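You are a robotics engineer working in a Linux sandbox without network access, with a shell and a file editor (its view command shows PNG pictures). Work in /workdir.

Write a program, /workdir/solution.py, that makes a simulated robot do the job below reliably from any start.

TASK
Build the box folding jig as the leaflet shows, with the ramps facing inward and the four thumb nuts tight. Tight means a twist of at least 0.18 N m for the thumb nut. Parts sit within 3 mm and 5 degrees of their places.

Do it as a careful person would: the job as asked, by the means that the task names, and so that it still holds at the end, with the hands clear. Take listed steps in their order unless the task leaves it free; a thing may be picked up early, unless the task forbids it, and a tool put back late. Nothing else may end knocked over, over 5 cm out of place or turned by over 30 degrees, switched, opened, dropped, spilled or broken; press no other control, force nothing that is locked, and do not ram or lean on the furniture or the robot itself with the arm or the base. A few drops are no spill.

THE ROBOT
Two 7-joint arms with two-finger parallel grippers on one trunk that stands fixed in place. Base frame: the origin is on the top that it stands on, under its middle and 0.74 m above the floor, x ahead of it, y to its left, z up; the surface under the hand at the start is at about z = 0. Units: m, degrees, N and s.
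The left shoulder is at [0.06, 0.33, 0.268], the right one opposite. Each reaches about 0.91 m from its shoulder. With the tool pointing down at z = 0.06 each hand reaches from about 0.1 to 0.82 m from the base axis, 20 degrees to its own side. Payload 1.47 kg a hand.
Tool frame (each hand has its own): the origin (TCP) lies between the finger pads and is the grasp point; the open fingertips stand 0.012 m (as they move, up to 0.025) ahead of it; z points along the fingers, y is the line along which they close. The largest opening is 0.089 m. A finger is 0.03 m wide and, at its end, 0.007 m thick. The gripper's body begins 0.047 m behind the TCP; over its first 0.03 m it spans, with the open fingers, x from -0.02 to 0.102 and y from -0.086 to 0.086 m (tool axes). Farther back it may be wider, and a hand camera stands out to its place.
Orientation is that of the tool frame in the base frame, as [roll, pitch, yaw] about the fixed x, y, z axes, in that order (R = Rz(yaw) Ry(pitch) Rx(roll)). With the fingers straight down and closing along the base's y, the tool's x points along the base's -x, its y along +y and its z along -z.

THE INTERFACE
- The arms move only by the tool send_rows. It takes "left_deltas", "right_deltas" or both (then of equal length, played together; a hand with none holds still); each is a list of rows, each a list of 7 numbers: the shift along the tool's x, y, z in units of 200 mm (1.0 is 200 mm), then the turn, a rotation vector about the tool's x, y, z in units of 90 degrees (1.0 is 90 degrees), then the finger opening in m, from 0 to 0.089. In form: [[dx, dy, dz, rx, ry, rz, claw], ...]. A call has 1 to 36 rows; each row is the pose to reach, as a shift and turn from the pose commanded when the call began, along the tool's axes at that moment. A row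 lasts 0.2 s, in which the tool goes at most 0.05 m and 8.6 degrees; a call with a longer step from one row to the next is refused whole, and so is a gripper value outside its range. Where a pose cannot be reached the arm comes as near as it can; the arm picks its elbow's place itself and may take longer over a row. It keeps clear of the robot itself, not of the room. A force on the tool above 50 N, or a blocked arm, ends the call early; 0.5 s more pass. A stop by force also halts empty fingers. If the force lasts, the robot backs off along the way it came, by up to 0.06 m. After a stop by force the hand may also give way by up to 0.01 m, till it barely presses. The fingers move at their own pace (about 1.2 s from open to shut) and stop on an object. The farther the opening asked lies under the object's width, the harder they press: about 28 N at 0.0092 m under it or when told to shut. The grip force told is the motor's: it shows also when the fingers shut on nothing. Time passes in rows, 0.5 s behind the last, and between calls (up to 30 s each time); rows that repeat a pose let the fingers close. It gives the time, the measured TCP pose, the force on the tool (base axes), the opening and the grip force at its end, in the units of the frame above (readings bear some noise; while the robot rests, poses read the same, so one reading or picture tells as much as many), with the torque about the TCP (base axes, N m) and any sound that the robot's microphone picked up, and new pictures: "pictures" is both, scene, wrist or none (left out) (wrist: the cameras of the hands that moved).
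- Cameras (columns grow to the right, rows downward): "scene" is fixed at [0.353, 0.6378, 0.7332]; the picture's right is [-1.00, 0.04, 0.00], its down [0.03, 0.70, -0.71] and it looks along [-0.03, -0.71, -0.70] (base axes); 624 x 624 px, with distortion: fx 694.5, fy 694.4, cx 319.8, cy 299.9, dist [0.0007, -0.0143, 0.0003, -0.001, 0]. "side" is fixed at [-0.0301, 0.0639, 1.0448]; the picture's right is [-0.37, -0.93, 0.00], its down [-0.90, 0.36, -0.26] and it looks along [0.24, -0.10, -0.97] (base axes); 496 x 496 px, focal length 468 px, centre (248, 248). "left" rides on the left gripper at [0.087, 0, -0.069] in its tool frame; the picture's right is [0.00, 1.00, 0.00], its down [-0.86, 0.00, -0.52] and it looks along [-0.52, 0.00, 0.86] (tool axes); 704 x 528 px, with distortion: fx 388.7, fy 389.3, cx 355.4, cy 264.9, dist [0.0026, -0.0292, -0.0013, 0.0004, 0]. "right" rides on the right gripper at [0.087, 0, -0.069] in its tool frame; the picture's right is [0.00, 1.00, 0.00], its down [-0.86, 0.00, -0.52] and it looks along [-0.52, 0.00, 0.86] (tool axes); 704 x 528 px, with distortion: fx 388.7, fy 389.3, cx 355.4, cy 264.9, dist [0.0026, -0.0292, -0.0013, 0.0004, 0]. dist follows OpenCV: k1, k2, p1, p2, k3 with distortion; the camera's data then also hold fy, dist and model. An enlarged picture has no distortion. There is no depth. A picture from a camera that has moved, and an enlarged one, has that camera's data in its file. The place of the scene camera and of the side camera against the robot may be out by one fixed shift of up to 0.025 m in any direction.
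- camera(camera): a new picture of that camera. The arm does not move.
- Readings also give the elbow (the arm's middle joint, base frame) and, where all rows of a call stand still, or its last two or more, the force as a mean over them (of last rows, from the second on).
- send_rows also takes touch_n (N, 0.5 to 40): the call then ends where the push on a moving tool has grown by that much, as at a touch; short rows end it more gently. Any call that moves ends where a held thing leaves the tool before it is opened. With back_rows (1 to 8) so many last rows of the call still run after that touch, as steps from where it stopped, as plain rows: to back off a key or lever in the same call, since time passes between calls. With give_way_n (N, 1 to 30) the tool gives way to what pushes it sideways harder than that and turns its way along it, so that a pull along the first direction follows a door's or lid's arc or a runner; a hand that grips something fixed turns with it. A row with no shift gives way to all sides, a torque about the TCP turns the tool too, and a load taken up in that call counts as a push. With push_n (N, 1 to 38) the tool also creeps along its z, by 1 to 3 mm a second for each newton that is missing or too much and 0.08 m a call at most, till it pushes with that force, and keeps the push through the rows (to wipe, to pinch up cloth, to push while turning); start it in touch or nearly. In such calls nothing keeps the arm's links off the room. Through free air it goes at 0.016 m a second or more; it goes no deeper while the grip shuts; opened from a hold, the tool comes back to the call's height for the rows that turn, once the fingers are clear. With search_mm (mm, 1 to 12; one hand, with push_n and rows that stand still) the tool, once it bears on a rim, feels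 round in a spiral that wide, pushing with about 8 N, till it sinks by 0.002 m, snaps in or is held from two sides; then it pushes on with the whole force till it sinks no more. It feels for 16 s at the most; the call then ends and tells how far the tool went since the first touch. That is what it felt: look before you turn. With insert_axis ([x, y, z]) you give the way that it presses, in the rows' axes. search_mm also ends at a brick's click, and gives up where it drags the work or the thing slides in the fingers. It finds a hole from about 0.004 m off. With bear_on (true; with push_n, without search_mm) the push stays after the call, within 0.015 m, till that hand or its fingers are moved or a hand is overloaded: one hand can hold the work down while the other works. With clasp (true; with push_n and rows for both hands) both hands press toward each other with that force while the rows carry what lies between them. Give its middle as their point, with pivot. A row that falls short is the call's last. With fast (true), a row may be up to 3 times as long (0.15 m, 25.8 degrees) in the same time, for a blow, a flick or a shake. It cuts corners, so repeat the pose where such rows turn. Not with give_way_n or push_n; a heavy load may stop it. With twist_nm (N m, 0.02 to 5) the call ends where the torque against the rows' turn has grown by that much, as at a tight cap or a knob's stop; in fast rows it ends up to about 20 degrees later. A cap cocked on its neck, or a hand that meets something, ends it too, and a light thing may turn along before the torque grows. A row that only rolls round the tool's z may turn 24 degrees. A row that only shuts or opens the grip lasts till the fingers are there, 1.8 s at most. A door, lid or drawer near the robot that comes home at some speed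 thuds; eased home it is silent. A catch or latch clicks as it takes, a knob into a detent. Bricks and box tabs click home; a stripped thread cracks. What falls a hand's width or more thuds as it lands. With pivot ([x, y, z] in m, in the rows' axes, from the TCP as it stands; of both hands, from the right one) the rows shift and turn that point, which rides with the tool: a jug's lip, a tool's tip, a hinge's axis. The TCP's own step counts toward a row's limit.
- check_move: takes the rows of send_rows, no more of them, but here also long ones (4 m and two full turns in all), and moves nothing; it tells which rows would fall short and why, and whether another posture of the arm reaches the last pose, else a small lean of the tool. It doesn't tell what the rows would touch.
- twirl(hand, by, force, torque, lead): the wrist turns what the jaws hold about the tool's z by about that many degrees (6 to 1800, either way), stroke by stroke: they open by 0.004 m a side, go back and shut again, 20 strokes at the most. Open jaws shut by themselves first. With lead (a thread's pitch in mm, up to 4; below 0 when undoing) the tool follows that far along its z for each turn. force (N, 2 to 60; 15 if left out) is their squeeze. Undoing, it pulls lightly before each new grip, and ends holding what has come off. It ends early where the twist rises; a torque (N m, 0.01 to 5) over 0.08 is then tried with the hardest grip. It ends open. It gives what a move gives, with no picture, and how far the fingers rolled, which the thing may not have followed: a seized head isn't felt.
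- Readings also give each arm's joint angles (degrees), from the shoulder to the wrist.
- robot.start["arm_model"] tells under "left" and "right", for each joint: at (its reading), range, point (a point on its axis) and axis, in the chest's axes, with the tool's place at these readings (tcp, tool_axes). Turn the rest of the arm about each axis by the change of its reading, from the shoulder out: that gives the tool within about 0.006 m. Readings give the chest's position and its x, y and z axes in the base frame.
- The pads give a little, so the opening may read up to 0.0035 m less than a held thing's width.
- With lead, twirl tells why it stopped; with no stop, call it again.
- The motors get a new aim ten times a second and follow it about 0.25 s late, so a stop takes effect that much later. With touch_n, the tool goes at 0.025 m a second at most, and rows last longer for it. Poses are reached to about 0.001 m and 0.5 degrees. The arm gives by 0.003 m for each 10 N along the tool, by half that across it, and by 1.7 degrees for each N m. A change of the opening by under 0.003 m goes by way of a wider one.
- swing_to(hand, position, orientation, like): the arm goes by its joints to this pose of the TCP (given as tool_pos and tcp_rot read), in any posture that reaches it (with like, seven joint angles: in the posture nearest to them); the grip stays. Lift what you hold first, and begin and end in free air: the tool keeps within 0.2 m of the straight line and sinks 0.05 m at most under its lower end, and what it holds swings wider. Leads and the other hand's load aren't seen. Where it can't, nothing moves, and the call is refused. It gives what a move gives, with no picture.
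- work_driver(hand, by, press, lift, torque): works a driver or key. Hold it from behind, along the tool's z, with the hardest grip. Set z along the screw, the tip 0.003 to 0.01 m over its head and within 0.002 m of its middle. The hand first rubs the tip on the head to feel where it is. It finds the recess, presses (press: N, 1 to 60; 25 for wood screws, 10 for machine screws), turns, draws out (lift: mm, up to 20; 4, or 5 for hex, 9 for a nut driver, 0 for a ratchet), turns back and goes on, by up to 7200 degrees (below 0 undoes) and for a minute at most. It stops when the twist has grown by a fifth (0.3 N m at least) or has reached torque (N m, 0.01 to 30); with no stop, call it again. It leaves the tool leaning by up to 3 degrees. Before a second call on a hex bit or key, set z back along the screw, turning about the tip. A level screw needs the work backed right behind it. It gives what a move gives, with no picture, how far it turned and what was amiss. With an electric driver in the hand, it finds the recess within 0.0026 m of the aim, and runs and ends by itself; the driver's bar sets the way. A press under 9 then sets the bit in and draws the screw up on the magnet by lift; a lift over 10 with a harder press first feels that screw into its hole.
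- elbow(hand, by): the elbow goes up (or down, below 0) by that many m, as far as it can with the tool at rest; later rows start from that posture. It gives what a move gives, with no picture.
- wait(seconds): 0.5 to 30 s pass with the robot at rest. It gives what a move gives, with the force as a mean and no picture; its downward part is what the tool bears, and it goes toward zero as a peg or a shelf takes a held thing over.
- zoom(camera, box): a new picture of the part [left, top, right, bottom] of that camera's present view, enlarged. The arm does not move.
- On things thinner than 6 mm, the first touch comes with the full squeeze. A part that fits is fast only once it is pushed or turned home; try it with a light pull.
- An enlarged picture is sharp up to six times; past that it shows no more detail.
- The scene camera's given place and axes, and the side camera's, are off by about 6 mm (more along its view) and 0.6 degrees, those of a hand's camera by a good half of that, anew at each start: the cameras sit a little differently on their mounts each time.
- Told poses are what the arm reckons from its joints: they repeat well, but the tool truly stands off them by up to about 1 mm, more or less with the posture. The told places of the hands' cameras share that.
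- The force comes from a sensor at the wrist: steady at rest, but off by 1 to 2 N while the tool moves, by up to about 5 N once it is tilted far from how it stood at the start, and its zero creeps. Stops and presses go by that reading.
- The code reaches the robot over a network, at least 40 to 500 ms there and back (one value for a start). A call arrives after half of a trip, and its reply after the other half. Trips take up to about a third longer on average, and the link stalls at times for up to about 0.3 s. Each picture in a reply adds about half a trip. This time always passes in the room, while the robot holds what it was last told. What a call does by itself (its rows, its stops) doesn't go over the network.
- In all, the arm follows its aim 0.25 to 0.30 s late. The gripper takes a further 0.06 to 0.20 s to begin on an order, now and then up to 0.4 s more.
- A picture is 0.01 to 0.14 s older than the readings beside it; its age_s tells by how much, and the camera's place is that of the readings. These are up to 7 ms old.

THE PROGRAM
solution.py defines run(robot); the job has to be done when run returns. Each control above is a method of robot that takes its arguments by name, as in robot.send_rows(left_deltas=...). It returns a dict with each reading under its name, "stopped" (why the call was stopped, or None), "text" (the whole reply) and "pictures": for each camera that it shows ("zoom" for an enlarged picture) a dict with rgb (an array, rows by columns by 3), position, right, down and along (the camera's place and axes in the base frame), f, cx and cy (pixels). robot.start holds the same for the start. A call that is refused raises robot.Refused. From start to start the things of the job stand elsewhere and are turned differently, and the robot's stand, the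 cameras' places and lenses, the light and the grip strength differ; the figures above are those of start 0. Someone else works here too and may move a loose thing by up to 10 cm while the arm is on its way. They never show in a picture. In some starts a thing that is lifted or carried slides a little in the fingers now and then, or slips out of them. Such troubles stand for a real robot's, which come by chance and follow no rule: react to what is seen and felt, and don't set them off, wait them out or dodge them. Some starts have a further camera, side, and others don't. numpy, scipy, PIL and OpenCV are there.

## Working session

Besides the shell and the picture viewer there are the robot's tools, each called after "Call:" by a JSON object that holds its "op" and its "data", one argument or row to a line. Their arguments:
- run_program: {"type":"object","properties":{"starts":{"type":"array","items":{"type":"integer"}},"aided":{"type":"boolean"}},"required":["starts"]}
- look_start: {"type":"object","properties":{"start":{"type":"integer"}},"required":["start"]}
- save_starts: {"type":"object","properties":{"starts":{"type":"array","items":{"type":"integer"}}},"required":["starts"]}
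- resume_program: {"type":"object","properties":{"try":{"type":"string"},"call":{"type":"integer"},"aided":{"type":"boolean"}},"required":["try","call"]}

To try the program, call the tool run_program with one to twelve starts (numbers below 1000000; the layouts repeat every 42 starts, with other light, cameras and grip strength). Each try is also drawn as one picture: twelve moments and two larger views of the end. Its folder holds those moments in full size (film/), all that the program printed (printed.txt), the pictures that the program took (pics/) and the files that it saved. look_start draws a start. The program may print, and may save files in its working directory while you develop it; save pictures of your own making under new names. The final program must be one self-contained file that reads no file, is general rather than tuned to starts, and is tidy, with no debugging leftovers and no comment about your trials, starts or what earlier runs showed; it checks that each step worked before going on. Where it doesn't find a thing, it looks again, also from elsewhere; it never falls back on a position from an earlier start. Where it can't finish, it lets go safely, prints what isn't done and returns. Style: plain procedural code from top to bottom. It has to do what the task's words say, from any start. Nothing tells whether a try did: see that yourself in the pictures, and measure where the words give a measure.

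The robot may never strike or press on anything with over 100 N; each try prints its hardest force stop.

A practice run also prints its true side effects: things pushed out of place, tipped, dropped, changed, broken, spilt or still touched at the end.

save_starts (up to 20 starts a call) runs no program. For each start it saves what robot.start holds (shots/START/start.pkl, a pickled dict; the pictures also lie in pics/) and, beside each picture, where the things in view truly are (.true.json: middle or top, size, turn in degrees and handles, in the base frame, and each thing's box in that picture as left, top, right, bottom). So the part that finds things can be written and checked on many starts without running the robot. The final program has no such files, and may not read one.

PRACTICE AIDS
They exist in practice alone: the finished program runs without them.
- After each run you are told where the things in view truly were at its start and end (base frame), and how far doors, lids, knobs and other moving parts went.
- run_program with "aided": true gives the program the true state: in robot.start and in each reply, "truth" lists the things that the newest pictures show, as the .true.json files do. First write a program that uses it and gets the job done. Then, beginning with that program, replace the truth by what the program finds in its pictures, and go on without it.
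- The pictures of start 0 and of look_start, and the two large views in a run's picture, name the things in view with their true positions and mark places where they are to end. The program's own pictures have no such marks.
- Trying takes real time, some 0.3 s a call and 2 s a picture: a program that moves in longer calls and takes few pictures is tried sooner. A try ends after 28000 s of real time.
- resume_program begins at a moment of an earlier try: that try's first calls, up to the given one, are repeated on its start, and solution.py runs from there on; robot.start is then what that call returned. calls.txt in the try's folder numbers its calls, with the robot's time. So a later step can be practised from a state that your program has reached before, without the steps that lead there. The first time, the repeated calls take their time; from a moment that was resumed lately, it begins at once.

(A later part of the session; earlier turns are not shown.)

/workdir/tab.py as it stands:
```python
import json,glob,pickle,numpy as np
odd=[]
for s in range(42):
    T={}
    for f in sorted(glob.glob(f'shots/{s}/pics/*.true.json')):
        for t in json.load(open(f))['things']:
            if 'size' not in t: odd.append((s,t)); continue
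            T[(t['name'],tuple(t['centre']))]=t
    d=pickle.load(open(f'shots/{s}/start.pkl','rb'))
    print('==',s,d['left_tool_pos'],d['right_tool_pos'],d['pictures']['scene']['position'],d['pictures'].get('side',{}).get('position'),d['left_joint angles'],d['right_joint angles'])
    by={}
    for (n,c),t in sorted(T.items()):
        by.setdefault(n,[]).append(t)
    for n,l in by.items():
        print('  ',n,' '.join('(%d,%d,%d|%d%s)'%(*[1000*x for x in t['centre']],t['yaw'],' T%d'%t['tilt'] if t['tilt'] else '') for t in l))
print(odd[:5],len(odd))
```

```bash
cd /workdir; python3 tab.py > tab.txt; tail -1 tab.txt; grep "jig base" tab.txt | tr -d '\n' | sed 's/ jig base//g'; echo; grep == tab.txt | head -14; grep -c None tab.txt; for n in "long fence" "short fence" "corner clamp" "thumb nut" "leaflet"; do echo $n; grep "$n" tab.txt | sed "s/$n//" | grep -o "([^)]*T[^)]*)" | tr '\n' ' '; echo; done; awk '{print $1,$2}' tab.txt | grep -v == | sort | uniq -c
```

```text
[(4, {'name': 'red t-shirt', 'centre': [0.09, -0.893, 0.011], 'corners': [[0.001, -0.796, 0.005], [-0.007, -0.996, 0.002], [0.184, -0.993, 0.019], [0.178, -0.798, 0.018]], 'top_z': 0.033, 'own_corners': [[0.118, -1.003, 0.013], [0.043, -1.002, 0.007], [0.024, -0.923, 0.009], [0.154, -0.922, 0.011]], 'lies_open': 0.29, 'neck': [0.095, -1.005, 0.009]}), (4, {'name': 'red t-shirt', 'centre': [0.09, -0.893, 0.011], 'corners': [[0.001, -0.796, 0.005], [-0.007, -0.996, 0.002], [0.184, -0.993, 0.019], [0.178, -0.798, 0.018]], 'top_z': 0.033, 'own_corners': [[0.118, -1.003, 0.013], [0.043, -1.002, 0.007], [0.024, -0.923, 0.009], [0.154, -0.922, 0.011]], 'lies_open': 0.29, 'neck': [0.095, -1.005, 0.009], 'box': [64, 38, 302, 234]}), (4, {'name': 'red t-shirt', 'centre': [0.09, -0.893, 0.011], 'corners': [[0.001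, -0.796, 0.005], [-0.007, -0.996, 0.002], [0.184, -0.993, 0.019], [0.178, -0.798, 0.018]], 'top_z': 0.033, 'own_corners': [[0.118, -1.003, 0.013], [0.043, -1.002, 0.007], [0.024, -0.923, 0.009], [0.154, -0.922, 0.011]], 'lies_open': 0.29, 'neck': [0.095, -1.005, 0.009], 'box': [28, 598, 148, 628]}), (4, {'name': 'red t-shirt', 'centre': [0.09, -0.893, 0.011], 'corners': [[0.001, -0.796, 0.005], [-0.007, -0.996, 0.002], [0.184, -0.993, 0.019], [0.178, -0.798, 0.018]], 'top_z': 0.033, 'own_corners': [[0.118, -1.003, 0.013], [0.043, -1.002, 0.007], [0.024, -0.923, 0.009], [0.154, -0.922, 0.011]], 'lies_open': 0.29, 'neck': [0.095, -1.005, 0.009], 'box': [481, 399, 496, 412]}), (11, {'name': 'red t-shirt', 'centre': [0.09, -0.993, 0.011], 'corners': [[0.0, -0.896, 0.005], [-0.008, -1.096, 0.002], [0.183, -1.093, 0.019], [0.178, -0.898, 0.018]], 'top_z': 0.033, 'own_corners': [[0.118, -1.103, 0.013], [0.042, -1.102, 0.007], [0.024, -1.023, 0.009], [0.153, -1.022, 0.011]], 'lies_open': 0.29, 'neck': [0.095, -1.105, 0.009]})] 40
   (348,-70,36|-90)   (348,130,36|-90)   (348,-270,36|-90)   (330,7,36|-6)   (255,-170,36|98)   (348,30,36|-90)   (348,30,36|-90)   (348,130,36|-90)   (348,-120,36|-90)   (312,31,36|-164)   (253,136,36|178)   (348,-270,36|-90)   (348,30,36|-90)   (298,-220,36|-90)   (315,-64,36|171)   (312,-238,36|-89)   (348,130,36|-90)   (298,-220,36|-90)   (367,-29,36|-1)   (327,-133,36|-1)   (348,30,36|-90)   (348,30,36|-90)   (348,130,36|-90)   (274,-141,36|-3)   (348,130,36|-90)   (348,-270,36|-90)   (348,-70,36|-90)   (348,-170,36|-90)   (348,130,36|-90)   (348,130,36|-90)   (348,-220,36|-90)   (348,-170,36|-90)   (348,30,36|-90)   (348,30,36|-90)   (283,-275,36|-167)   (298,-220,36|-90)   (348,130,36|-90)   (348,30,36|-90)   (348,130,36|-90)   (348,-170,36|-90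)   (348,130,36|-90)   (348,30,36|-90)
== 0 [0.4626, -0.027, 0.3467] [0.3846, -0.4169, 0.3264] [0.353  0.6378 0.7332] [-0.0301  0.0639  1.0448] [31.6, 12.7, 11.7, 81.9, -2.5, 85.7, -136.7] [-56.1, -33.7, 30.5, 126.4, 16.4, 83.8, 148.3]
== 1 [0.3497, 0.1763, 0.3528] [0.4418, -0.139, 0.2486] [ 0.1109 -0.6841  0.6565] [-0.0306 -0.0828  1.0163] [61.4, -32.5, -23.9, 123.1, -12.6, 87.2, -138.5] [52.3, -9.7, -24.3, 123.0, -4.4, 65.9, -149.7]
== 2 [0.4599, -0.0509, 0.2278] [0.396, -0.4308, 0.3576] [ 0.4161 -1.0672  0.6302] [-0.224  -0.9774  1.0396] [34.0, 16.1, 11.1, 96.9, -3.3, 67.3, -134.1] [-55.6, -29.1, 28.9, 119.0, 13.6, 87.0, 149.3]
== 3 [0.3888, 0.0524, 0.3139] [0.4064, -0.2221, 0.2818] [0.0913 0.6892 0.6631] [0.2757 0.0773 1.0604] [32.5, -9.7, 7.0, 113.2, 1.2, 76.4, -140.8] [77.5, -36.5, -47.2, 128.7, -26.5, 79.1, -138.2]
== 4 [0.4616, -0.0318, 0.2782] [0.069, -0.7302, 0.3585] [ 0.3876 -0.9828  0.7989] [ 0.0252 -0.2129  1.1346] [38.9, 12.4, 3.5, 93.4, -0.8, 74.3, -137.4] [-86.5, -14.8, -2.0, 110.9, -0.5, 83.9, 91.7]
== 5 [0.387, 0.0567, 0.3396] [0.4242, -0.3239, 0.2549] [0.1591 0.7903 0.8146] [ 0.0846 -0.7378  0.813 ] [35.7, -10.3, 3.7, 109.7, 0.8, 80.5, -140.8] [-58.6, -35.2, 49.0, 132.2, 26.8, 74.4, 156.9]
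== 6 [0.4373, 0.1518, 0.2692] [0.4027, -0.2278, 0.316] [-0.0134 -0.7798  0.4388] [0.3686 0.2407 1.434 ] [39.8, -11.7, -13.3, 122.2, -2.9, 69.2, -152.3] [77.0, -37.3, -44.6, 124.1, -25.3, 84.9, -138.7]
== 7 [0.3708, 0.1243, 0.3002] [0.3581, -0.1597, 0.3219] [0.0134 0.8698 0.4618] [ 0.0043 -0.0878  1.019 ] [60.3, -22.5, -22.5, 125.3, -8.6, 75.9, -138.5] [60.6, -29.6, -23.9, 126.4, -11.5, 81.1, -138.6]
== 8 [0.3869, -0.0605, 0.3288] [0.3787, -0.5166, 0.3519] [ 0.0601 -0.8633  0.7936] [-0.5607 -1.1609  1.2767] [45.2, 6.0, 5.2, 93.2, -0.6, 80.8, -129.5] [-58.0, -22.8, 21.8, 117.2, 8.2, 84.4, 141.4]
== 9 [0.4509, 0.1036, 0.2525] [0.3723, -0.2753, 0.3468] [0.2156 0.6594 0.7479] [-0.0539 -0.0424  1.3719] [27.0, -4.2, 3.0, 117.6, 0.2, 66.7, -150.0] [72.4, -46.6, -39.4, 124.3, -27.7, 94.4, -139.3]
== 10 [0.3611, 0.1513, 0.3426] [0.3604, -0.153, 0.3242] [0.0825 0.8452 0.6818] [-0.0068  0.0591  1.0389] [61.6, -27.6, -23.6, 121.8, -10.7, 84.0, -138.4] [60.9, -28.3, -23.6, 125.3, -11.1, 81.1, -138.5]
== 11 [0.4624, -0.0105, 0.3274] [0.0687, -0.7307, 0.2818] [ 0.4001 -0.8106  0.9382] [ 0.0497 -0.2355  1.0851] [28.5, 9.9, 13.1, 88.8, -2.3, 81.6, -138.2] [-87.6, -14.9, -1.0, 123.6, -0.3, 71.3, 91.4]
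== 12 [0.4521, 0.0992, 0.2788] [0.4907, -0.3814, 0.2755] [0.5062 0.74   0.6185] [-0.0384 -0.0611  0.994 ] [27.5, -4.5, 2.9, 113.6, 0.3, 70.9, -149.7] [-67.7, -15.6, 55.0, 117.9, 13.3, 71.7, 162.1]
== 13 [0.4622, -0.009, 0.2872] [0.0684, -0.7299, 0.3221] [ 0.3791 -1.1011  0.6421] [-0.1409 -0.5341  1.3853] [24.8, 9.7, 16.9, 95.8, -2.9, 75.0, -137.8] [-86.8, -15.3, -1.7, 117.4, -0.5, 78.0, 91.6]
0
long fence
(511,264,34|-137 T7) (526,401,33|-153 T5) (495,182,33|-112 T6) (524,341,32|-132 T6) (552,384,30|46 T4) (492,482,33|91 T6) (494,39,33|15 T6) (470,118,33|-31 T6) (271,318,15|176 T90) (538,211,31|153 T4) (533,442,32|-147 T5) (535,250,32|26 T5) (535,104,31|-7 T4) (554,76,15|104 T90) (545,128,31|17 T4) (548,481,15|-83 T90) (528,369,31|68 T8) (270,79,34|-107 T6) (197,380,31|124 T6) (501,207,15|-2 T90) 
short fence
(192,38,27|-28 T5) (194,379,28|-55 T8) (190,298,28|46 T7) (158,-12,26|-134 T5) (221,281,30|155 T8) (208,139,29|111 T7) (163,-13,27|145 T5) (191,490,15|63 T90) (166,45,29|8 T7) (217,329,29|131 T8) (172,432,27|-127 T7) (173,14,26|0 T5) (178,423,15|-83 T90) (194,54,27|-23 T5) (223,233,30|-168 T8) (197,248,27|-154 T5) (159,13,27|114 T9) (168,76,29|-30 T7) (222,273,29|176 T8) (224,122,30|-167 T8) (521,99,29|-146 T7) (186,423,27|133 T6) (222,382,29|115 T8) 
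corner clamp
(292,-325,12|115 T10) (507,-139,14|-21 T14) (510,-236,14|-23 T13) (240,-627,12|-26 T10) (473,-555,11|3 T12) (458,-576,14|-8 T17) (211,-346,11|-169 T12) (286,-215,11|-94 T10) (511,-442,11|139 T12) (178,-167,11|-145 T8) (217,-64,12|-19 T14) (529,-466,11|-128 T8) (206,-394,10|90 T10) (214,-352,12|50 T9) (309,-337,12|153 T13) (480,-329,12|160 T10) (234,-323,13|-65 T11) 
thumb nut
(348,-521,12|-72 T41) (225,-325,10|176 T30) (266,-322,11|-150 T37) (413,-25,9|-8 T13) (331,-225,9|144 T13) (192,-379,12|4 T39) (511,-415,12|-87 T43) (287,-225,10|172 T29) 
leaflet

      1 [(4, {'name':
     33 clamp board
     42 corner clamp
     41 fence board
     42 jig base
     42 jig leaflet
     42 long fence
     42 short fence
     42 thumb nut
```

```bash
cd /workdir; grep -v "board\|red t" tab.txt | sed 's/^== \([0-9]*\).*/== \1/' | sed 's/corner clamp/C/;s/jig base/B/;s/jig leaflet/LF/;s/long fence/L/;s/short fence/S/;s/thumb nut/N/' | tr -d '\n' | sed 's/==/\n/g;s/  */ /g'; python3 - <<'E'
import json,glob,pickle
for s in (0,42,84,1,43,85):
    d=pickle.load(open(f'shots/{s}/start.pkl','rb'))
    print(s,d['left_tool_pos'],d['right_tool_pos'],list(d['pictures']),d['pictures']['scene']['position'],d['pictures']['left']['f'],d['pictures']['left']['rgb'].shape,d['pictures']['scene']['rgb'].shape,[ (t['centre'],t['yaw']) for t in json.load(open(f'shots/{s}/pics/000_scene.true.json'))['things'][:3]])
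for s in range(0,42,3):
    d=pickle.load(open(f'shots/{s}/start.pkl','rb'))
    p=d['pictures']['left']
    print(s,p['position']-d['left_tool_pos'],p['along'],p['f'],p['rgb'].shape,p['dist'], d['pictures']['scene']['f'],d['chest position'],d['arm_model']['left']['point'][0])
E
```

```text
 0 C (164,-290,6|60) (288,-515,6|42) (357,-288,14|130) (501,-486,6|-32) B (348,-70,36|-90) LF (628,-46,133|-91) L (135,174,26|-74) (511,264,34|-137 T7) S (135,-31,22|88) (358,134,30|-173) N (97,-211,7|123) (430,-346,15|-4) (574,-355,7|44) (667,-326,7|-111)
 1 C (136,-158,6|53) (188,-266,6|-60) (439,-301,6|-107) (579,-161,6|-133) B (348,130,36|-90) LF (619,121,133|-89) L (334,385,34|-90) (526,401,33|-153 T5) S (137,117,22|102) (402,385,30|-90) N (166,-33,7|7) (259,-179,15|78) (308,-291,7|4) (369,-61,15|128)
 2 C (127,-541,6|-57) (161,-180,6|134) (403,-463,14|-56) (451,-567,14|141) B (348,-270,36|-90) LF (615,-257,133|-91) L (370,56,34|-85) (470,-15,34|-90) S (143,-23,22|112) (269,45,30|96) N (265,-685,7|-29) (344,-716,7|72) (557,-521,7|140) (622,-551,7|-158)
 3 C (311,-194,14|71) (389,-373,6|157) (443,-224,14|-15) (674,-245,6|140) B (330,7,36|-6) LF (634,39,133|-90) L (332,265,34|-90) (595,357,26|-126) S (237,279,30|-19) (400,264,30|-90) N (238,-233,15|165) (256,-371,7|41) (311,-389,7|179) (585,-251,7|70)
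 4 C (134,-447,6|27) (252,-416,14|-128) (422,-387,14|150) (434,-566,6|89) B (255,-170,36|98) LF (617,-181,133|-91) L (216,187,26|-160) (495,182,33|-112 T6) S (192,38,27|-28 T5) (346,88,30|86) N (257,-579,7|-86) (269,-504,15|13) (348,-521,12|-72 T41) (432,-164,7|-46)
 5 C (113,-70,6|-53) (347,-148,14|101) (428,-270,14|-124) (639,-327,6|160) B (348,30,36|-90) LF (616,24,133|-88) L (334,285,34|-90) (524,341,32|-132 T6) S (257,306,30|-100) (402,285,30|-90) N (159,-236,7|-70) (279,-350,7|10) (281,-245,15|-98) (588,-242,7|33)
 6 C (244,-210,14|28) (292,-325,12|115 T10) (509,-382,6|-162) (602,-269,6|-113) B (348,30,36|-90) LF (614,25,133|-91) L (411,370,34|65) (552,384,30|46 T4) S (194,379,28|-55 T8) (237,242,30|-82) N (152,-97,7|123) (225,-325,10|176 T30) (373,-209,15|155) (441,-274,15|-136)
 7 C (155,-108,6|-46) (162,-204,6|-25) (391,-96,14|167) (507,-139,14|-21 T14) B (348,130,36|-90) LF (635,123,133|-90) L (240,434,34|174) (470,385,34|-90) S (138,138,22|-9) (359,336,30|63) N (266,-128,15|-171) (401,-310,7|-9) (419,-251,7|-28) (509,-242,7|21)
 8 C (307,-313,14|-36) (313,-414,14|-41) (444,-559,6|-37) (649,-429,6|138) B (348,-120,36|-90) LF (617,-127,133|-89) L (132,-167,26|-87) (507,186,34|76) S (261,90,30|125) (267,221,30|-20) N (192,-266,7|-24) (335,-519,7|173) (466,-293,15|-10) (474,-442,15|-64)
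 9 C (338,-178,14|177) (344,-265,14|-163) (435,-389,6|154) (510,-236,14|-23 T13) B (312,31,36|-164) LF (612,29,133|-89) L (318,302,34|-92) (454,297,34|-92) S (190,298,28|46 T7) (386,300,30|-92) N (127,-175,7|-94) (266,-322,11|-150 T37) (435,-208,15|57) (463,-156,15|-87)
 10 C (106,-197,6|-107) (266,-86,14|102) (457,82,6|46) (469,-266,6|-9) B (253,136,36|178) LF (626,110,133|-92) L (334,385,34|-90) (492,482,33|91 T6) S (202,379,22|-88) (402,385,30|-90) N (261,-260,7|-26) (353,-309,7|-21) (413,-25,9|-8 T13) (594,-161,7|166)
 11 C (117,-498,6|64) (181,-362,6|-109) (240,-627,12|-26 T10) (418,-697,6|85) B (348,-270,36|-90) LF (608,-270,133|-90) L (313,77,34|-82) (494,39,33|15 T6) S (151,-184,22|-110) (158,-12,26|-134 T5) N (300,-544,15|-133) (391,-493,15|-11) (565,-523,7|-126) (576,-595,7|-106)
 12 C (169,-216,6|79) (270,-256,14|116) (334,-376,6|113) (439,-361,6|1) B (348,30,36|-90) LF (622,40,133|-93) L (325,341,34|93) (467,302,34|-88) S (221,281,30|155 T8) (399,300,30|-88) N (168,-143,7|167) (336,-307,15|-2) (433,-181,15|-153) (496,-269,15|150)
 13 C (209,-542,14|135) (352,-431,14|-90) (473,-555,11|3 T12) (532,-457,6|177) B (298,-220,36|-90) LF (580,-195,133|-90) L (328,-3,34|2) (470,118,33|-31 T6) S (97,-27,22|68) (208,139,29|111 T7) N (284,-485,15|-84) (297,-544,15|89) (315,-631,7|113) (435,-477,15|-72)
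 14 C (251,-244,14|-137) (402,-281,14|-90) (408,-486,6|61) (579,-345,6|69) B (315,-64,36|171) LF (608,-70,133|-90) L (271,318,15|176 T90) (538,211,31|153 T4) S (238,164,30|-122) (389,181,30|-88) N (155,-267,7|-76) (166,-347,7|69) (325,-463,7|88) (331,-225,9|144 T13)
 15 C (223,-637,6|-9) (252,-504,14|-106) (348,-469,14|-6) (445,-540,14|150) B (312,-238,36|-89) LF (622,-231,133|-91) L (314,48,34|-93) (450,42,34|-93) S (163,-13,27|145 T5) (382,45,30|-93) N (330,-667,7|67) (446,-429,15|2) (469,-338,7|-12) (546,-562,7|21)
 16 C (131,6,6|79) (147,-158,6|165) (267,-276,6|174) (326,-162,14|-4) B (348,130,36|-90) LF (618,99,133|-88) L (137,174,26|115) (533,442,32|-147 T5) S (191,490,15|63 T90) (337,326,30|179) N (166,-82,7|40) (269,-93,15|104) (443,-249,7|-107) (465,-163,15|159)
 17 C (84,-492,6|-124) (102,-606,6|-176) (221,-465,14|-13) (458,-576,14|-8 T17) B (298,-220,36|-90) LF (573,-210,133|-92) L (280,47,34|-92) (416,42,34|-92) S (166,45,29|8 T7) (348,45,30|-92) N (192,-379,12|4 T39) (247,-401,15|-79) (380,-598,7|96) (545,-477,7|-83)
 18 C (211,-346,11|-169 T12) (286,-215,11|-94 T10) (457,-251,14|72) (511,-442,11|139 T12) B (367,-29,36|-1) LF (617,-82,133|-88) L (334,185,34|-90) (535,250,32|26 T5) S (84,168,22|14) (402,185,30|-90) N (286,-329,15|136) (290,-460,7|8) (388,-237,15|-122) (551,-337,7|-169)
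 19 C (156,-511,6|-116) (288,-301,6|-162) (330,-557,6|27) (555,-504,6|-101) B (327,-133,36|-1) LF (608,-170,133|-90) L (311,110,34|-92) (535,104,31|-7 T4) S (115,78,22|30) (379,108,30|-92) N (162,-288,7|60) (436,-282,7|-92) (458,-344,15|9) (531,-571,7|-97)
 20 C (178,-167,11|-145 T8) (283,-396,6|-3) (307,-260,14|-89) (568,-317,6|-179) B (348,30,36|-90) LF (633,-24,133|-90) L (250,231,34|21) (461,276,34|-95) S (229,352,30|85) (354,332,30|-165) N (151,-51,7|27) (384,-203,15|-79) (391,-353,7|92) (448,-200,15|-176)
 21 C (143,-145,6|43) (286,-365,6|-170) (373,-371,6|-53) (435,-252,14|37) B (348,30,36|-90) LF (608,30,133|-90) L (334,285,34|-90) (613,338,26|152) S (111,136,22|-125) (217,329,29|131 T8) N (143,35,7|-31) (303,-259,15|-51) (386,-157,15|96) (455,-422,7|-78)
 22 C (217,-64,12|-19 T14) (319,-279,6|45) (521,-284,6|161) (640,-123,6|-170) B (348,130,36|-90) LF (621,141,133|-93) L (330,394,34|-91) (466,390,34|-91) S (235,371,30|-136) (399,458,30|-91) N (145,-184,7|-108) (203,0,7|-90) (234,-203,15|45) (494,-162,15|-12)
 23 C (172,-396,6|23) (275,-471,14|131) (402,-381,14|-90) (529,-466,11|-128 T8) B (274,-141,36|-3) LF (617,-166,133|-91) L (138,75,26|-124) (533,195,26|-50) S (312,128,30|-32) (402,85,30|-90) N (173,-318,7|-16) (451,-567,7|19) (452,-477,15|74) (551,-544,7|-149)
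 24 C (118,-66,6|-48) (317,-303,6|-77) (363,-168,14|98) (417,-263,6|-19) B (348,130,36|-90) LF (621,149,133|-92) L (304,402,34|-88) (429,435,34|19) S (126,161,22|-156) (172,432,27|-127 T7) N (377,-49,15|-32) (469,-55,15|136) (612,-248,7|121) (617,-129,7|-78)
 25 C (186,-370,6|-84) (403,-547,14|164) (418,-680,6|10) (604,-548,6|4) B (348,-270,36|-90) LF (620,-259,133|-90) L (331,4,34|-91) (554,76,15|104 T90) S (258,85,30|-96) (399,3,30|-91) N (132,-548,7|5) (319,-463,15|59) (331,-726,7|120) (473,-483,15|-95)
 26 C (237,-258,14|64) (384,-245,14|-101) (433,-499,6|-8) (491,-336,14|-45) B (348,-70,36|-90) LF (626,-54,133|-88) L (321,193,34|-93) (456,184,34|-93) S (87,156,22|39) (388,189,30|-93) N (306,-274,15|28) (466,-236,15|-114) (511,-415,12|-87 T43) (572,-420,7|35)
 27 C (149,-496,6|-9) (206,-394,10|90 T10) (395,-460,14|175) (660,-404,6|176) B (348,-170,36|-90) LF (624,-137,133|-92) L (189,140,26|-93) (545,128,31|17 T4) S (173,14,26|0 T5) (350,45,30|-70) N (171,-167,7|-153) (318,-491,15|40) (425,-372,15|-167) (558,-562,7|-157)
 28 C (146,-90,6|-80) (173,-183,6|65) (307,-279,6|128) (488,-279,6|125) B (348,130,36|-90) LF (616,153,133|-90) L (245,346,34|14) (470,385,34|-90) S (128,235,22|87) (235,469,30|-117) N (115,34,7|-71) (340,-175,15|62) (465,-197,15|70) (558,-251,7|92)
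 29 C (254,-264,6|165) (408,-57,14|34) (471,-161,14|-18) (481,-273,6|-151) B (348,130,36|-90) LF (628,128,133|-90) L (334,385,34|-90) (548,481,15|-83 T90) S (178,423,15|-83 T90) (402,385,30|-90) N (111,17,7|-14) (128,154,7|-153) (175,-155,7|-104) (579,-132,7|152)
 30 C (365,-419,14|99) (398,-658,6|174) (470,-519,14|-90) (554,-583,6|83) B (348,-220,36|-90) LF (622,-203,133|-92) L (116,-100,26|89) (470,35,34|-90) S (194,54,27|-23 T5) (384,49,30|54) N (176,-331,7|57) (188,-489,7|-158) (434,-432,15|32) (560,-477,7|-116)
 31 C (95,-469,6|56) (214,-352,12|50 T9) (301,-352,14|-4) (315,-444,14|25) B (348,-170,36|-90) LF (610,-150,133|-90) L (108,74,26|73) (485,169,34|-79) S (330,127,30|82) (430,14,30|149) N (196,-59,7|-89) (241,-443,15|113) (250,-533,7|-11) (319,-553,7|-129)
 32 C (149,-2,6|-113) (165,-243,6|74) (327,-259,14|71) (488,-378,6|51) B (348,30,36|-90) LF (608,30,133|-90) L (334,285,34|-90) (470,285,34|-90) S (223,233,30|-168 T8) (402,285,30|-90) N (118,-100,7|133) (257,-261,15|97) (303,-160,15|33) (413,-295,15|-88)
 33 C (166,-52,6|19) (223,-380,6|-169) (409,-384,6|178) (457,-198,14|-32) B (348,30,36|-90) LF (627,6,133|-91) L (334,285,34|-90) (528,369,31|68 T8) S (197,248,27|-154 T5) (430,373,30|86) N (186,-234,7|173) (337,-184,15|-159) (380,-307,15|-80) (572,-305,7|-104)
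 34 C (117,-626,6|-25) (199,-463,14|65) (310,-588,14|-39) (312,-469,14|-171) B (283,-275,36|-167) LF (573,-296,133|-90) L (270,79,34|-107 T6) (559,34,26|-130) S (159,13,27|114 T9) (382,17,30|117) N (82,-501,7|108) (399,-675,7|-36) (477,-672,7|-83) (584,-577,7|-67)
 35 C (28,-515,6|33) (261,-542,14|-31) (294,-455,14|92) (518,-608,6|162) B (298,-220,36|-90) LF (578,-216,133|-90) L (294,57,34|67) (422,65,34|82) S (103,-78,22|110) (168,76,29|-30 T7) N (113,-487,7|70) (252,-646,7|-116) (438,-468,15|-76) (576,-513,7|58)
 36 C (261,-60,14|47) (420,-80,14|55) (438,-202,14|173) (637,-171,6|-176) B (348,130,36|-90) LF (624,136,133|-91) L (197,380,31|124 T6) (486,473,34|11) S (146,172,22|75) (409,338,30|87) N (115,-157,7|115) (173,-138,7|-95) (340,-162,15|3) (442,-304,7|-141)
 37 C (309,-337,12|153 T13) (449,-142,14|176) (480,-329,12|160 T10) (584,-253,6|-10) B (348,30,36|-90) LF (608,30,133|-90) L (334,285,34|-90) (470,285,34|-90) S (222,273,29|176 T8) (402,285,30|-90) N (142,-83,7|87) (195,-76,7|-59) (230,-209,15|-27) (670,-229,7|-108)
 38 C (341,-110,14|74) (423,-270,6|-59) (445,-46,14|-80) (598,-174,6|10) B (348,130,36|-90) LF (616,126,133|-88) L (334,385,34|-90) (573,456,26|56) S (234,391,30|67) (433,349,30|-79) N (126,13,7|112) (146,-187,7|71) (184,-113,7|73) (287,-225,10|172 T29)
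 39 C (262,-356,14|-53) (360,-565,6|-6) (402,-386,14|-101) (611,-472,6|116) B (348,-170,36|-90) LF (619,-194,133|-88) L (390,155,34|92) (501,207,15|-2 T90) S (224,122,30|-167 T8) (521,99,29|-146 T7) N (153,-328,7|-99) (195,-184,7|-10) (233,-500,15|69) (397,-456,15|-150)
 40 C (78,-82,6|-31) (355,-64,14|35) (386,-285,6|-29) (575,-131,6|57) B (348,130,36|-90) LF (621,145,133|-90) L (309,445,34|-90) (454,399,34|-90) S (186,423,27|133 T6) (386,399,30|-90) N (159,25,7|-63) (184,-211,7|-100) (505,-269,7|-127) (581,-222,7|-104)
 41 C (234,-323,13|-65 T11) (343,-191,14|-99) (422,-274,14|-34) (531,-330,6|-88) B (348,30,36|-90) LF (627,27,133|-90) L (342,265,34|38) (458,286,34|-90) S (222,382,29|115 T8) (592,321,22|-14) N (129,-66,7|-112) (132,-153,7|51) (321,-351,7|-17) (548,-243,7|19)0 [0.4626, -0.027, 0.3467] [0.3846, -0.4169, 0.3264] ['scene', 'right', 'left', 'side'] [0.353  0.6378 0.7332] 388.7 (528, 704, 3) (624, 624, 3) [([0.348, -0.07, 0.036], -90.0), ([0.511, 0.264, 0.034], -137.0), ([0.135, -0.031, 0.022], 88.0)]
42 [0.4635, 0.0051, 0.3384] [0.3952, -0.3975, 0.2779] ['scene', 'right', 'left', 'side'] [ 0.3292 -0.8976  0.6887] 388.7 (528, 704, 3) (624, 624, 3) [([0.348, -0.07, 0.036], -90.0), ([0.511, 0.264, 0.034], -137.0), ([0.135, -0.031, 0.022], 88.0)]
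84 [0.4625, -0.0107, 0.3561] [0.4244, -0.4803, 0.3104] ['scene', 'right', 'left', 'side'] [-0.115   0.5209  1.2249] 388.7 (528, 704, 3) (624, 624, 3) [([0.348, -0.07, 0.036], -90.0), ([0.511, 0.264, 0.034], -137.0), ([0.135, -0.031, 0.022], 88.0)]
1 [0.3497, 0.1763, 0.3528] [0.4418, -0.139, 0.2486] ['scene', 'right', 'left', 'side'] [ 0.1109 -0.6841  0.6565] 388.7 (528, 704, 3) (624, 624, 3) [([0.348, 0.13, 0.036], -90.0), ([0.526, 0.401, 0.033], -153.0), ([0.402, 0.385, 0.03], -90.0)]
43 [0.3665, 0.138, 0.3522] [0.4441, -0.1303, 0.273] ['scene', 'right', 'left', 'side'] [0.3995 0.702  0.8069] 388.7 (528, 704, 3) (624, 624, 3) [([0.348, 0.13, 0.036], -90.0), ([0.526, 0.401, 0.033], -153.0), ([0.402, 0.385, 0.03], -90.0)]
85 [0.4201, 0.1946, 0.2618] [0.3596, -0.1572, 0.3304] ['scene', 'right', 'left', 'side'] [0.0954 0.8244 0.6253] 388.7 (528, 704, 3) (624, 624, 3) [([0.348, 0.13, 0.036], -90.0), ([0.526, 0.401, 0.033], -153.0), ([0.402, 0.385, 0.03], -90.0)]
0 [-0.0862  0.0009  0.0691] [ 5.148e-01 -3.000e-04 -8.574e-01] 388.7 (528, 704, 3) [ 0.0026 -0.0292 -0.0013  0.0004  0.    ] 694.5 [0.0001, 0.0003, 0.2681] [0.06, 0.33, 0.0]
3 [-0.0859  0.      0.0686] [ 0.5176  0.     -0.8556] 388.7 (528, 704, 3) [ 0.0026 -0.0292 -0.0013  0.0004  0.    ] 712.6 [0.0, 0.0001, 0.2681] [0.06, 0.33, 0.0]
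6 [-0.0869 -0.0006  0.0691] [ 5.17e-01  3.00e-04 -8.56e-01] 388.7 (528, 704, 3) [ 0.0026 -0.0292 -0.0013  0.0004  0.    ] 797.6 [-0.0003, 0.0, 0.268] [0.06, 0.33, 0.0]
9 [-0.0864  0.0009  0.0689] [ 5.169e-01  2.000e-04 -8.561e-01] 388.7 (528, 704, 3) [ 0.0026 -0.0292 -0.0013  0.0004  0.    ] 791.3 [0.0, 0.0002, 0.2679] [0.06, 0.33, 0.0]
12 [-0.088  -0.0002  0.0687] [ 5.190e-01  2.000e-04 -8.548e-01] 388.7 (528, 704, 3) [ 0.0026 -0.0292 -0.0013  0.0004  0.    ] 701.2 [0.0, 0.0001, 0.2682] [0.06, 0.33, 0.0]
15 [-0.0868 -0.0011  0.0688] [ 0.5177 -0.0015 -0.8556] 388.7 (528, 704, 3) [ 0.0026 -0.0292 -0.0013  0.0004  0.    ] 859.0 [0.0, 0.0, 0.2679] [0.06, 0.33, 0.0]
18 [-0.0878  0.0005  0.0687] [ 0.5188 -0.002  -0.8549] 388.7 (528, 704, 3) [ 0.0026 -0.0292 -0.0013  0.0004  0.    ] 851.4 [0.0, 0.0001, 0.2683] [0.06, 0.33, 0.0]
21 [-0.0877  0.0003  0.0688] [ 5.174e-01 -4.000e-04 -8.558e-01] 388.7 (528, 704, 3) [ 0.0026 -0.0292 -0.0013  0.0004  0.    ] 642.3 [0.0001, 0.0002, 0.268] [0.06, 0.33, 0.0]
24 [-0.0873  0.0009  0.069 ] [ 5.167e-01  1.000e-04 -8.561e-01] 388.7 (528, 704, 3) [ 0.0026 -0.0292 -0.0013  0.0004  0.    ] 663.0 [0.0, -0.0001, 0.268] [0.06, 0.33, 0.0]
27 [-0.0859 -0.0006  0.0686] [ 0.5165  0.0021 -0.8563] 388.7 (528, 704, 3) [ 0.0026 -0.0292 -0.0013  0.0004  0.    ] 496.3 [-0.0001, -0.0, 0.268] [0.06, 0.33, 0.0]
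30 [-0.0875  0.0006  0.0686] [ 5.161e-01  4.000e-04 -8.565e-01] 388.7 (528, 704, 3) [ 0.0026 -0.0292 -0.0013  0.0004  0.    ] 730.2 [-0.0, 0.0002, 0.268] [0.06, 0.33, 0.0]
33 [-0.0878 -0.0004  0.069 ] [ 0.5184  0.0017 -0.8551] 388.7 (528, 704, 3) [ 0.0026 -0.0292 -0.0013  0.0004  0.    ] 740.7 [0.0001, -0.0, 0.2681] [0.06, 0.33, 0.0]
36 [-0.0871  0.0003  0.0689] [ 5.177e-01 -2.000e-04 -8.555e-01] 388.7 (528, 704, 3) [ 0.0026 -0.0292 -0.0013  0.0004  0.    ] 665.0 [-0.0, -0.0001, 0.268] [0.06, 0.33, 0.0]
39 [-0.0865 -0.001   0.069 ] [ 5.165e-01 -2.000e-04 -8.563e-01] 388.7 (528, 704, 3) [ 0.0026 -0.0292 -0.0013  0.0004  0.    ] 715.7 [-0.0, -0.0002, 0.268] [0.06, 0.33, 0.0]
```

```bash
cd /workdir; mkdir -p dev; cat > dev/lib0.py <<'E'
import numpy as np, pickle, cv2
from scipy.spatial.transform import Rotation as Rot
S={}
def pose(hand):
    r=S['last']; return np.array(r[hand+'_tool_pos']), Rot.from_euler('xyz',r[hand+'_tcp_rot'],degrees=True).as_matrix()
def note(r):
    S['last']={**S.get('last',{}),**r}; return r
def down(az,tilt=0):
    # tool x toward azimuth az ; tilt turns the tool about its y
    a=np.radians(az); x=np.array([np.cos(a),np.sin(a),0]); z=np.array([0,0,-1.])
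    return np.column_stack([x,np.cross(z,x),z])@Rot.from_euler('y',tilt,degrees=True).as_matrix()
def move(robot,hand,p,R,w=0.089,step=0.045,**kw):
    while True:
        p0,R0=pose(hand)
        d=R0.T@(np.array(p)-p0); rv=Rot.from_matrix(R0.T@R).as_rotvec(degrees=True)
        n=int(max(1,np.ceil(np.linalg.norm(d)/step),np.ceil(np.linalg.norm(rv)/8)))
        rows=[[*(d*k/n/0.2),*(rv*k/n/90),w] for k in range(1,min(n,36)+1)]
        r=note(robot.send_rows(**{hand+'_deltas':[[float(v) for v in q] for q in rows]},**kw))
        if r['stopped']: print('STOP',r['stopped'])
        if n<=36 or r['stopped']: return r
def proj(c,P):
    d=np.array(P)-c['position']; return np.array([c['cx']+c['f']*(d@c['right'])/(d@c['along']),c['cy']+c['f']*(d@c['down'])/(d@c['along'])])
def save(name,r):
    pickle.dump(r,open(name+'.pkl','wb'))
E
cat dev/lib0.py > solution.py; cat >> solution.py <<'E'
def run(robot):
    note(robot.start)
    print(robot.start['truth'])
    r=robot.zoom(camera='left',box=[140,170,440,330]); print(r['text']); print({k:v for k,v in r['pictures']['zoom'].items() if k!='rgb'},r['pictures']['zoom']['rgb'].shape, r.keys())
    r=move(robot,'left',[0.45,-0.046,0.22],down(0,50)) if 0 else None
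    r=move(robot,'left',[0.50,-0.046,0.33],down(180,-15)); print(r['text']); print(r.keys())
    robot.camera(camera='left')
    robot.zoom(camera='left',box=[130,200,370,380])
    robot.zoom(camera='left',box=[340,200,580,380])
    robot.zoom(camera='left',box=[280,60,580,240])
    r=move(robot,'left',[0.40,-0.07,0.2],down(180,31))
    save('a',robot.camera(camera='left'))
    r=move(robot,'left',[0.42,0.03,0.11],down(180,0))
    c=robot.camera(camera='left'); save('b',c)
    u=proj(c['pictures']['left'],[0.42,0.03,0.04])
    save('bz',robot.zoom(camera='left',box=[int(u[0]-100),int(u[1]-75),int(u[0]+100),int(u[1]+75)]))
    r=move(robot,'left',[0.358,0.134,0.12],down(180,0))
    save('c',robot.camera(camera='left'))
    r=move(robot,'left',[0.358,0.134,0.10],down(110,0)); print(r['text'])
    save('d',robot.camera(camera='left'))
    r=move(robot,'left',[0.358,0.2,0.15],down(110,0))
    r=move(robot,'left',[0.511,0.264,0.12],down(135,0))
    save('e',robot.camera(camera='left'))
    r=move(robot,'left',[0.511,0.264,0.12],down(180,0))
    r=move(robot,'left',[0.49,0.25,0.12],down(210,0)); print(r['text'])
    save('f',robot.camera(camera='left'))
    r=move(robot,'right',[0.38,-0.31,0.07],down(180,0)); print(r['text'])
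    c=robot.camera(camera='right'); save('g',c); print(c['truth'])
    for n,P,h in (('gz',[0.357,-0.288,0.014],100),('gy',[0.43,-0.346,0.015],50)):
        u=proj(c['pictures']['right'],P)
        save(n,robot.zoom(camera='right',box=[int(u[0]-h),int(u[1]-h),int(u[0]+h),int(u[1]+h)]))
E
```

```text
(no output)
```

Call:
{"op": "run_program", "data": {
  "starts": [0],
  "aided": true
}}

```text
start 0: the program ran to its end; ended at 21 s after 25 calls; force stops 0; side effects: none; picture: runs/005_start0/film.png
truly, at the start (base frame, m): jig base middle [0.348, -0.07, 0.036], turned -90.0 degrees; long fence middle [0.511, 0.264, 0.034], turned -137.0 degrees; short fence middle [0.135, -0.031, 0.022], turned 88.0 degrees; long fence middle [0.135, 0.174, 0.026], turned -74.0 degrees; short fence middle [0.358, 0.134, 0.03], turned -173.0 degrees; corner clamp middle [0.501, -0.486, 0.006], turned -32.0 degrees; corner clamp middle [0.357, -0.288, 0.014], turned 130.0 degrees; corner clamp middle [0.164, -0.29, 0.006], turned 60.0 degrees; corner clamp middle [0.288, -0.515, 0.006], turned 42.0 degrees; thumb nut middle [0.43, -0.346, 0.015], turned -4.0 degrees; thumb nut middle [0.667, -0.326, 0.007], turned -111.0 degrees; thumb nut middle [0.097, -0.211, 0.007], turned 123.0 degrees; thumb nut middle [0.574, -0.355, 0.007], turned 44.0 degrees; jig leaflet middle [0.628, -0.046, 0.133], turned -91.0 degrees; clamp board middle [0.368, -0.325, 0.004], turned -90.0 degrees; fence board middle [0.368, 0.185, 0.004], turned -90.0 degrees
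truly, at the end (base frame, m): jig base middle [0.348, -0.07, 0.036], turned -90.0 degrees; long fence middle [0.511, 0.264, 0.034], turned -137.0 degrees; short fence middle [0.135, -0.031, 0.022], turned 88.0 degrees; long fence middle [0.135, 0.174, 0.026], turned -74.0 degrees; short fence middle [0.358, 0.134, 0.03], turned -173.0 degrees; corner clamp middle [0.501, -0.486, 0.006], turned -32.0 degrees; corner clamp middle [0.357, -0.288, 0.014], turned 130.0 degrees; corner clamp middle [0.164, -0.29, 0.006], turned 60.0 degrees; corner clamp middle [0.288, -0.515, 0.006], turned 42.0 degrees; thumb nut middle [0.43, -0.346, 0.015], turned -4.0 degrees; thumb nut middle [0.667, -0.326, 0.007], turned -111.0 degrees; thumb nut middle [0.097, -0.211, 0.007], turned 123.0 degrees; thumb nut middle [0.574, -0.355, 0.007], turned 44.0 degrees; clamp board middle [0.368, -0.325, 0.004], turned -90.0 degrees; fence board middle [0.368, 0.185, 0.004], turned -90.0 degrees; jig leaflet middle [0.628, -0.046, 0.133], turned -91.0 degrees
 -19.1, 60.0, 157.2, 28.5, 36.3, 162.8]
right_elbow: [0.0519, -0.2459, 0.5538]
right joints allow a turn about the tool's z of: [40.0, -360.0]
chest position: [0.0001, 0.0003, 0.2681]
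chest axes: [[1.0, 0.0, 0.0], [0.0, 1.0, 0.0], [0.0, 0.0, 1.0]]
[{'name': 'jig base', 'centre': [0.348, -0.07, 0.036], 'size': [0.26, 0.22, 0.072], 'yaw': -90.0, 'tilt': 0, 'foot_top_z': [0.0, 0.072]}, {'name': 'long fence', 'centre': [0.511, 0.264, 0.034], 'size': [0.15, 0.03, 0.052], 'yaw': -137.0, 'tilt': 7, 'foot_top_z': [0.0, 0.068]}, {'name': 'short fence', 'centre': [0.135, -0.031, 0.022], 'size': [0.11, 0.03, 0.044], 'yaw': 88.0, 'tilt': 0, 'foot_top_z': [0.0, 0.044]}, {'name': 'long fence', 'centre': [0.135, 0.174, 0.026], 'size': [0.15, 0.03, 0.052], 'yaw': -74.0, 'tilt': 0, 'foot_top_z': [0.0, 0.052]}, {'name': 'short fence', 'centre': [0.358, 0.134, 0.03], 'size': [0.11, 0.03, 0.044], 'yaw': -173.0, 'tilt': 0, 'foot_top_z': [0.008, 0.052]}, {'name': 'corner clamp', 'centre': [0.501, -0.486, 0.006], 'size': [0.054, 0.054, 0.012], 'yaw': -32.0, 'tilt': 0, 'foot_top_z': [0.0, 0.012]}, {'name': 'corner clamp', 'centre': [0.357, -0.288, 0.014], 'size': [0.054, 0.054, 0.012], 'yaw': 130.0, 'tilt': 0, 'foot_top_z': [0.008, 0.02]}, {'name': 'corner clamp', 'centre': [0.164, -0.29, 0.006], 'size': [0.054, 0.054, 0.012], 'yaw': 60.0, 'tilt': 0, 'foot_top_z': [0.0, 0.012]}, {'name': 'corner clamp', 'centre': [0.288, -0.515, 0.006], 'size': [0.054, 0.054, 0.012], 'yaw': 42.0, 'tilt': 0, 'foot_top_z': [0.0, 0.012]}, {'name': 'thumb nut', 'centre': [0.43, -0.346, 0.015], 'size': [0.03, 0.03, 0.014], 'yaw': -4.0, 'tilt': 0, 'foot_top_z': [0.008, 0.022]}, {'name': 'thumb nut', 'centre': [0.667, -0.326, 0.007], 'size': [0.03, 0.03, 0.014], 'yaw': -111.0, 'tilt': 0, 'foot_top_z': [0.0, 0.014]}, {'name': 'thumb nut', 'centre': [0.097, -0.211, 0.007], 'size': [0.03, 0.03, 0.014], 'yaw': 123.0, 'tilt': 0, 'foot_top_z': [0.0, 0.014]}, {'name': 'thumb nut', 'centre': [0.574, -0.355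, 0.007], 'size': [0.03, 0.03, 0.014], 'yaw': 44.0, 'tilt': 0, 'foot_top_z': [0.0, 0.014]}, {'name': 'clamp board', 'centre': [0.368, -0.325, 0.004], 'size': [0.18, 0.28, 0.008], 'yaw': -90.0, 'tilt': 0, 'foot_top_z': [0.0, 0.008]}, {'name': 'fence board', 'centre': [0.368, 0.185, 0.004], 'size': [0.18, 0.28, 0.008], 'yaw': -90.0, 'tilt': 0, 'foot_top_z': [0.0, 0.008]}, {'name': 'jig leaflet', 'centre': [0.628, -0.046, 0.133], 'size': [0.42, 0.193, 0.265], 'yaw': -91.0, 'tilt': 0, 'foot_top_z': [0.0, 0.265]}]
```

```bash
cd /workdir/runs/005_start0; ls . pics; cat calls.txt | cut -c1-150 | head -30; grep -v "^\[{'name" printed.txt | cut -c1-900 | head -50
```

```text
.:
a.pkl
b.pkl
bz.pkl
c.pkl
calls.txt
d.pkl
e.pkl
f.pkl
film
film.png
g.pkl
gy.pkl
gz.pkl
pics
printed.txt
solution.py

pics:
000_left.json
000_left.png
000_right.json
000_right.png
000_scene.json
000_scene.png
000_side.json
000_side.png
001_zoom.json
001_zoom.png
003_left.json
003_left.png
004_zoom.json
004_zoom.png
005_zoom.json
005_zoom.png
006_zoom.json
006_zoom.png
008_left.json
008_left.png
011_left.json
011_left.png
012_zoom.json
012_zoom.png
014_left.json
014_left.png
016_left.json
016_left.png
020_left.json
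020_left.png
024_left.json
024_left.png
026_right.json
026_right.png
027_zoom.json
027_zoom.png
028_zoom.json
028_zoom.png
1 0.2 s zoom
2 1.4 s send_rows
3 1.5 s camera
4 1.8 s zoom
5 2.1 s zoom
6 2.3 s zoom
7 4.5 s send_rows
8 4.6 s camera
9 6.2 s send_rows
10 6.4 s camera
11 6.6 s zoom
12 8.1 s send_rows
13 8.3 s camera
14 11.0 s send_rows
15 11.2 s camera
16 12.4 s send_rows
17 14.0 s send_rows
18 14.2 s camera
19 16.1 s send_rows
20 17.6 s send_rows
21 17.8 s camera
22 20.0 s send_rows
23 20.1 s camera
24 20.4 s zoom
25 20.6 s zoom
2.34 times; it has an f, cx and cy of its own
{'position': array([ 0.3765, -0.0262,  0.4158]), 'right': array([-7.e-04,  1.e+00, -8.e-04]), 'down': array([0.8576, 0.001 , 0.5144]), 'along': array([ 5.144e-01, -3.000e-04, -8.576e-01]), 'f': 909.8, 'cx': 505.9, 'cy': 296.7, 'age_s': 0.046} (525, 704, 3) dict_keys(['stopped', 'text', '2.34 times; it has an f, cx and cy of its own', 'truth', 'pictures'])
time: 1.4
left_tool_pos: [0.4995, -0.0465, 0.3304]
left_tcp_rot: [180.0, 15.1, -179.9]
left_ft_force: [-0.2, 0.1, 0.4]
left_ft_torque: [-0.03, -0.02, -0.01]
left_width: 0.0889
left_gripper_force: 0.0
left_joint angles: [34.3, 10.9, 11.5, 90.5, -13.9, 68.7, -130.6]
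left_elbow: [0.1419, 0.2621, 0.546]
right_tool_pos: [0.3845, -0.4171, 0.3264]
right_tcp_rot: [-180.0, -0.1, 179.9]
right_ft_force: [-0.1, -0.2, 0.3]
right_ft_torque: [0.02, -0.02, 0.01]
right_width: 0.0889
right_gripper_force: 0.0
right_joint angles: [-56.1, -33.7, 30.5, 126.4, 16.4, 83.8, 148.3]
right_elbow: [0.0132, -0.2121, 0.537]
left joints allow a turn about the tool's z of: [40.0, -310.0]
chest position: [0.0001, 0.0003, 0.2681]
chest axes: [[1.0, 0.0, 0.0], [0.0, 1.0, 0.0], [0.0, 0.0, 1.0]]
dict_keys(['stopped', 'text', 'time', 'left_tool_pos', 'left_tcp_rot', 'left_ft_force', 'left_ft_torque', 'left_width', 'left_gripper_force', 'left_joint angles', 'left_elbow', 'right_tool_pos', 'right_tcp_rot', 'right_ft_force', 'right_ft_torque', 'right_width', 'right_gripper_force', 'right_joint angles', 'right_elbow', "left joints allow a turn about the tool's z of", 'chest position', 'chest axes', 'truth', 'pictures'])
time: 11.0
left_tool_pos: [0.3587, 0.1337, 0.0993]
left_tcp_rot: [180.0, 0.0, 110.0]
left_ft_force: [0.1, 0.9, -0.2]
left_ft_torque: [-0.12, 0.01, -0.01]
left_width: 0.0889
left_gripper_force: 0.0
left_joint angles: [114.1, -47.5, -79.5, 145.6, -55.8, 61.3, -175.2]
left_elbow: [0.193, 0.4999, 0.473]
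right_tool_pos: [0.3845, -0.4171, 0.3264]
right_tcp_rot: [-180.0, -0.1, 179.9]
right_ft_force: [0.0, -0.1, 0.4]
right_ft_torque: [0.01, 0.0, 0.02]
right_width: 0.0889
right_gripper_force: 0.0
right_joint angles: [-56.1, -33.7, 30.5, 126.4, 16.4, 83.8, 148.3]
right_elbow: [0.0131, -0.211, 0.5371]
left joints allow a turn about the tool's z of: [0.0, -360.0]
chest position: [0.0001, 0.0003, 0.2681]
chest axes: [[1.0, -0.0001, 0.0], [0.0001, 1.0, 0.0], [0.0, 0.0, 1.0]]
time: 17.6
left_tool_pos: [0.4896, 0.25, 0.1206]
left_tcp_rot: [-179.7, 0.1, -150.0]
left_ft_force: [-0.1, 0.0, 0.2]
left_ft_torque: [0.01, -0.01, 0.0]
left_width: 0.0889
left_gripper_force: 0.3
```

```bash
cd /workdir; cat > mont.py <<'E'
import sys
from PIL import Image
# mont.py out cols width files...
out,cols,w=sys.argv[1],int(sys.argv[2]),int(sys.argv[3]); fs=sys.argv[4:]
ims=[]
for f in fs:
    rot=f.endswith('@'); im=Image.open(f.rstrip('@')).convert('RGB')
    if rot: im=im.rotate(180)
    im.thumbnail((w,w*3//4)) if im.width>=w or im.height>=w*3//4 else None
    ims.append(im)
h=max(i.height for i in ims); rows=(len(ims)+cols-1)//cols
W=Image.new('RGB',(cols*w,rows*h))
for i,im in enumerate(ims): W.paste(im,(i%cols*w,i//cols*h))
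W.save(out)
E
p=runs/005_start0/pics; python3 mont.py pics/m.png 2 704 $p/003_left.png@ $p/004_zoom.png@ $p/005_zoom.png@ $p/001_zoom.png@; python3 mont.py pics/m2.png 3 660 $p/008_left.png $p/011_left.png $p/012_zoom.png $p/014_left.png $p/016_left.png $p/020_left.png $p/024_left.png $p/027_zoom.png $p/028_zoom.png
```

```text
(no output)
```

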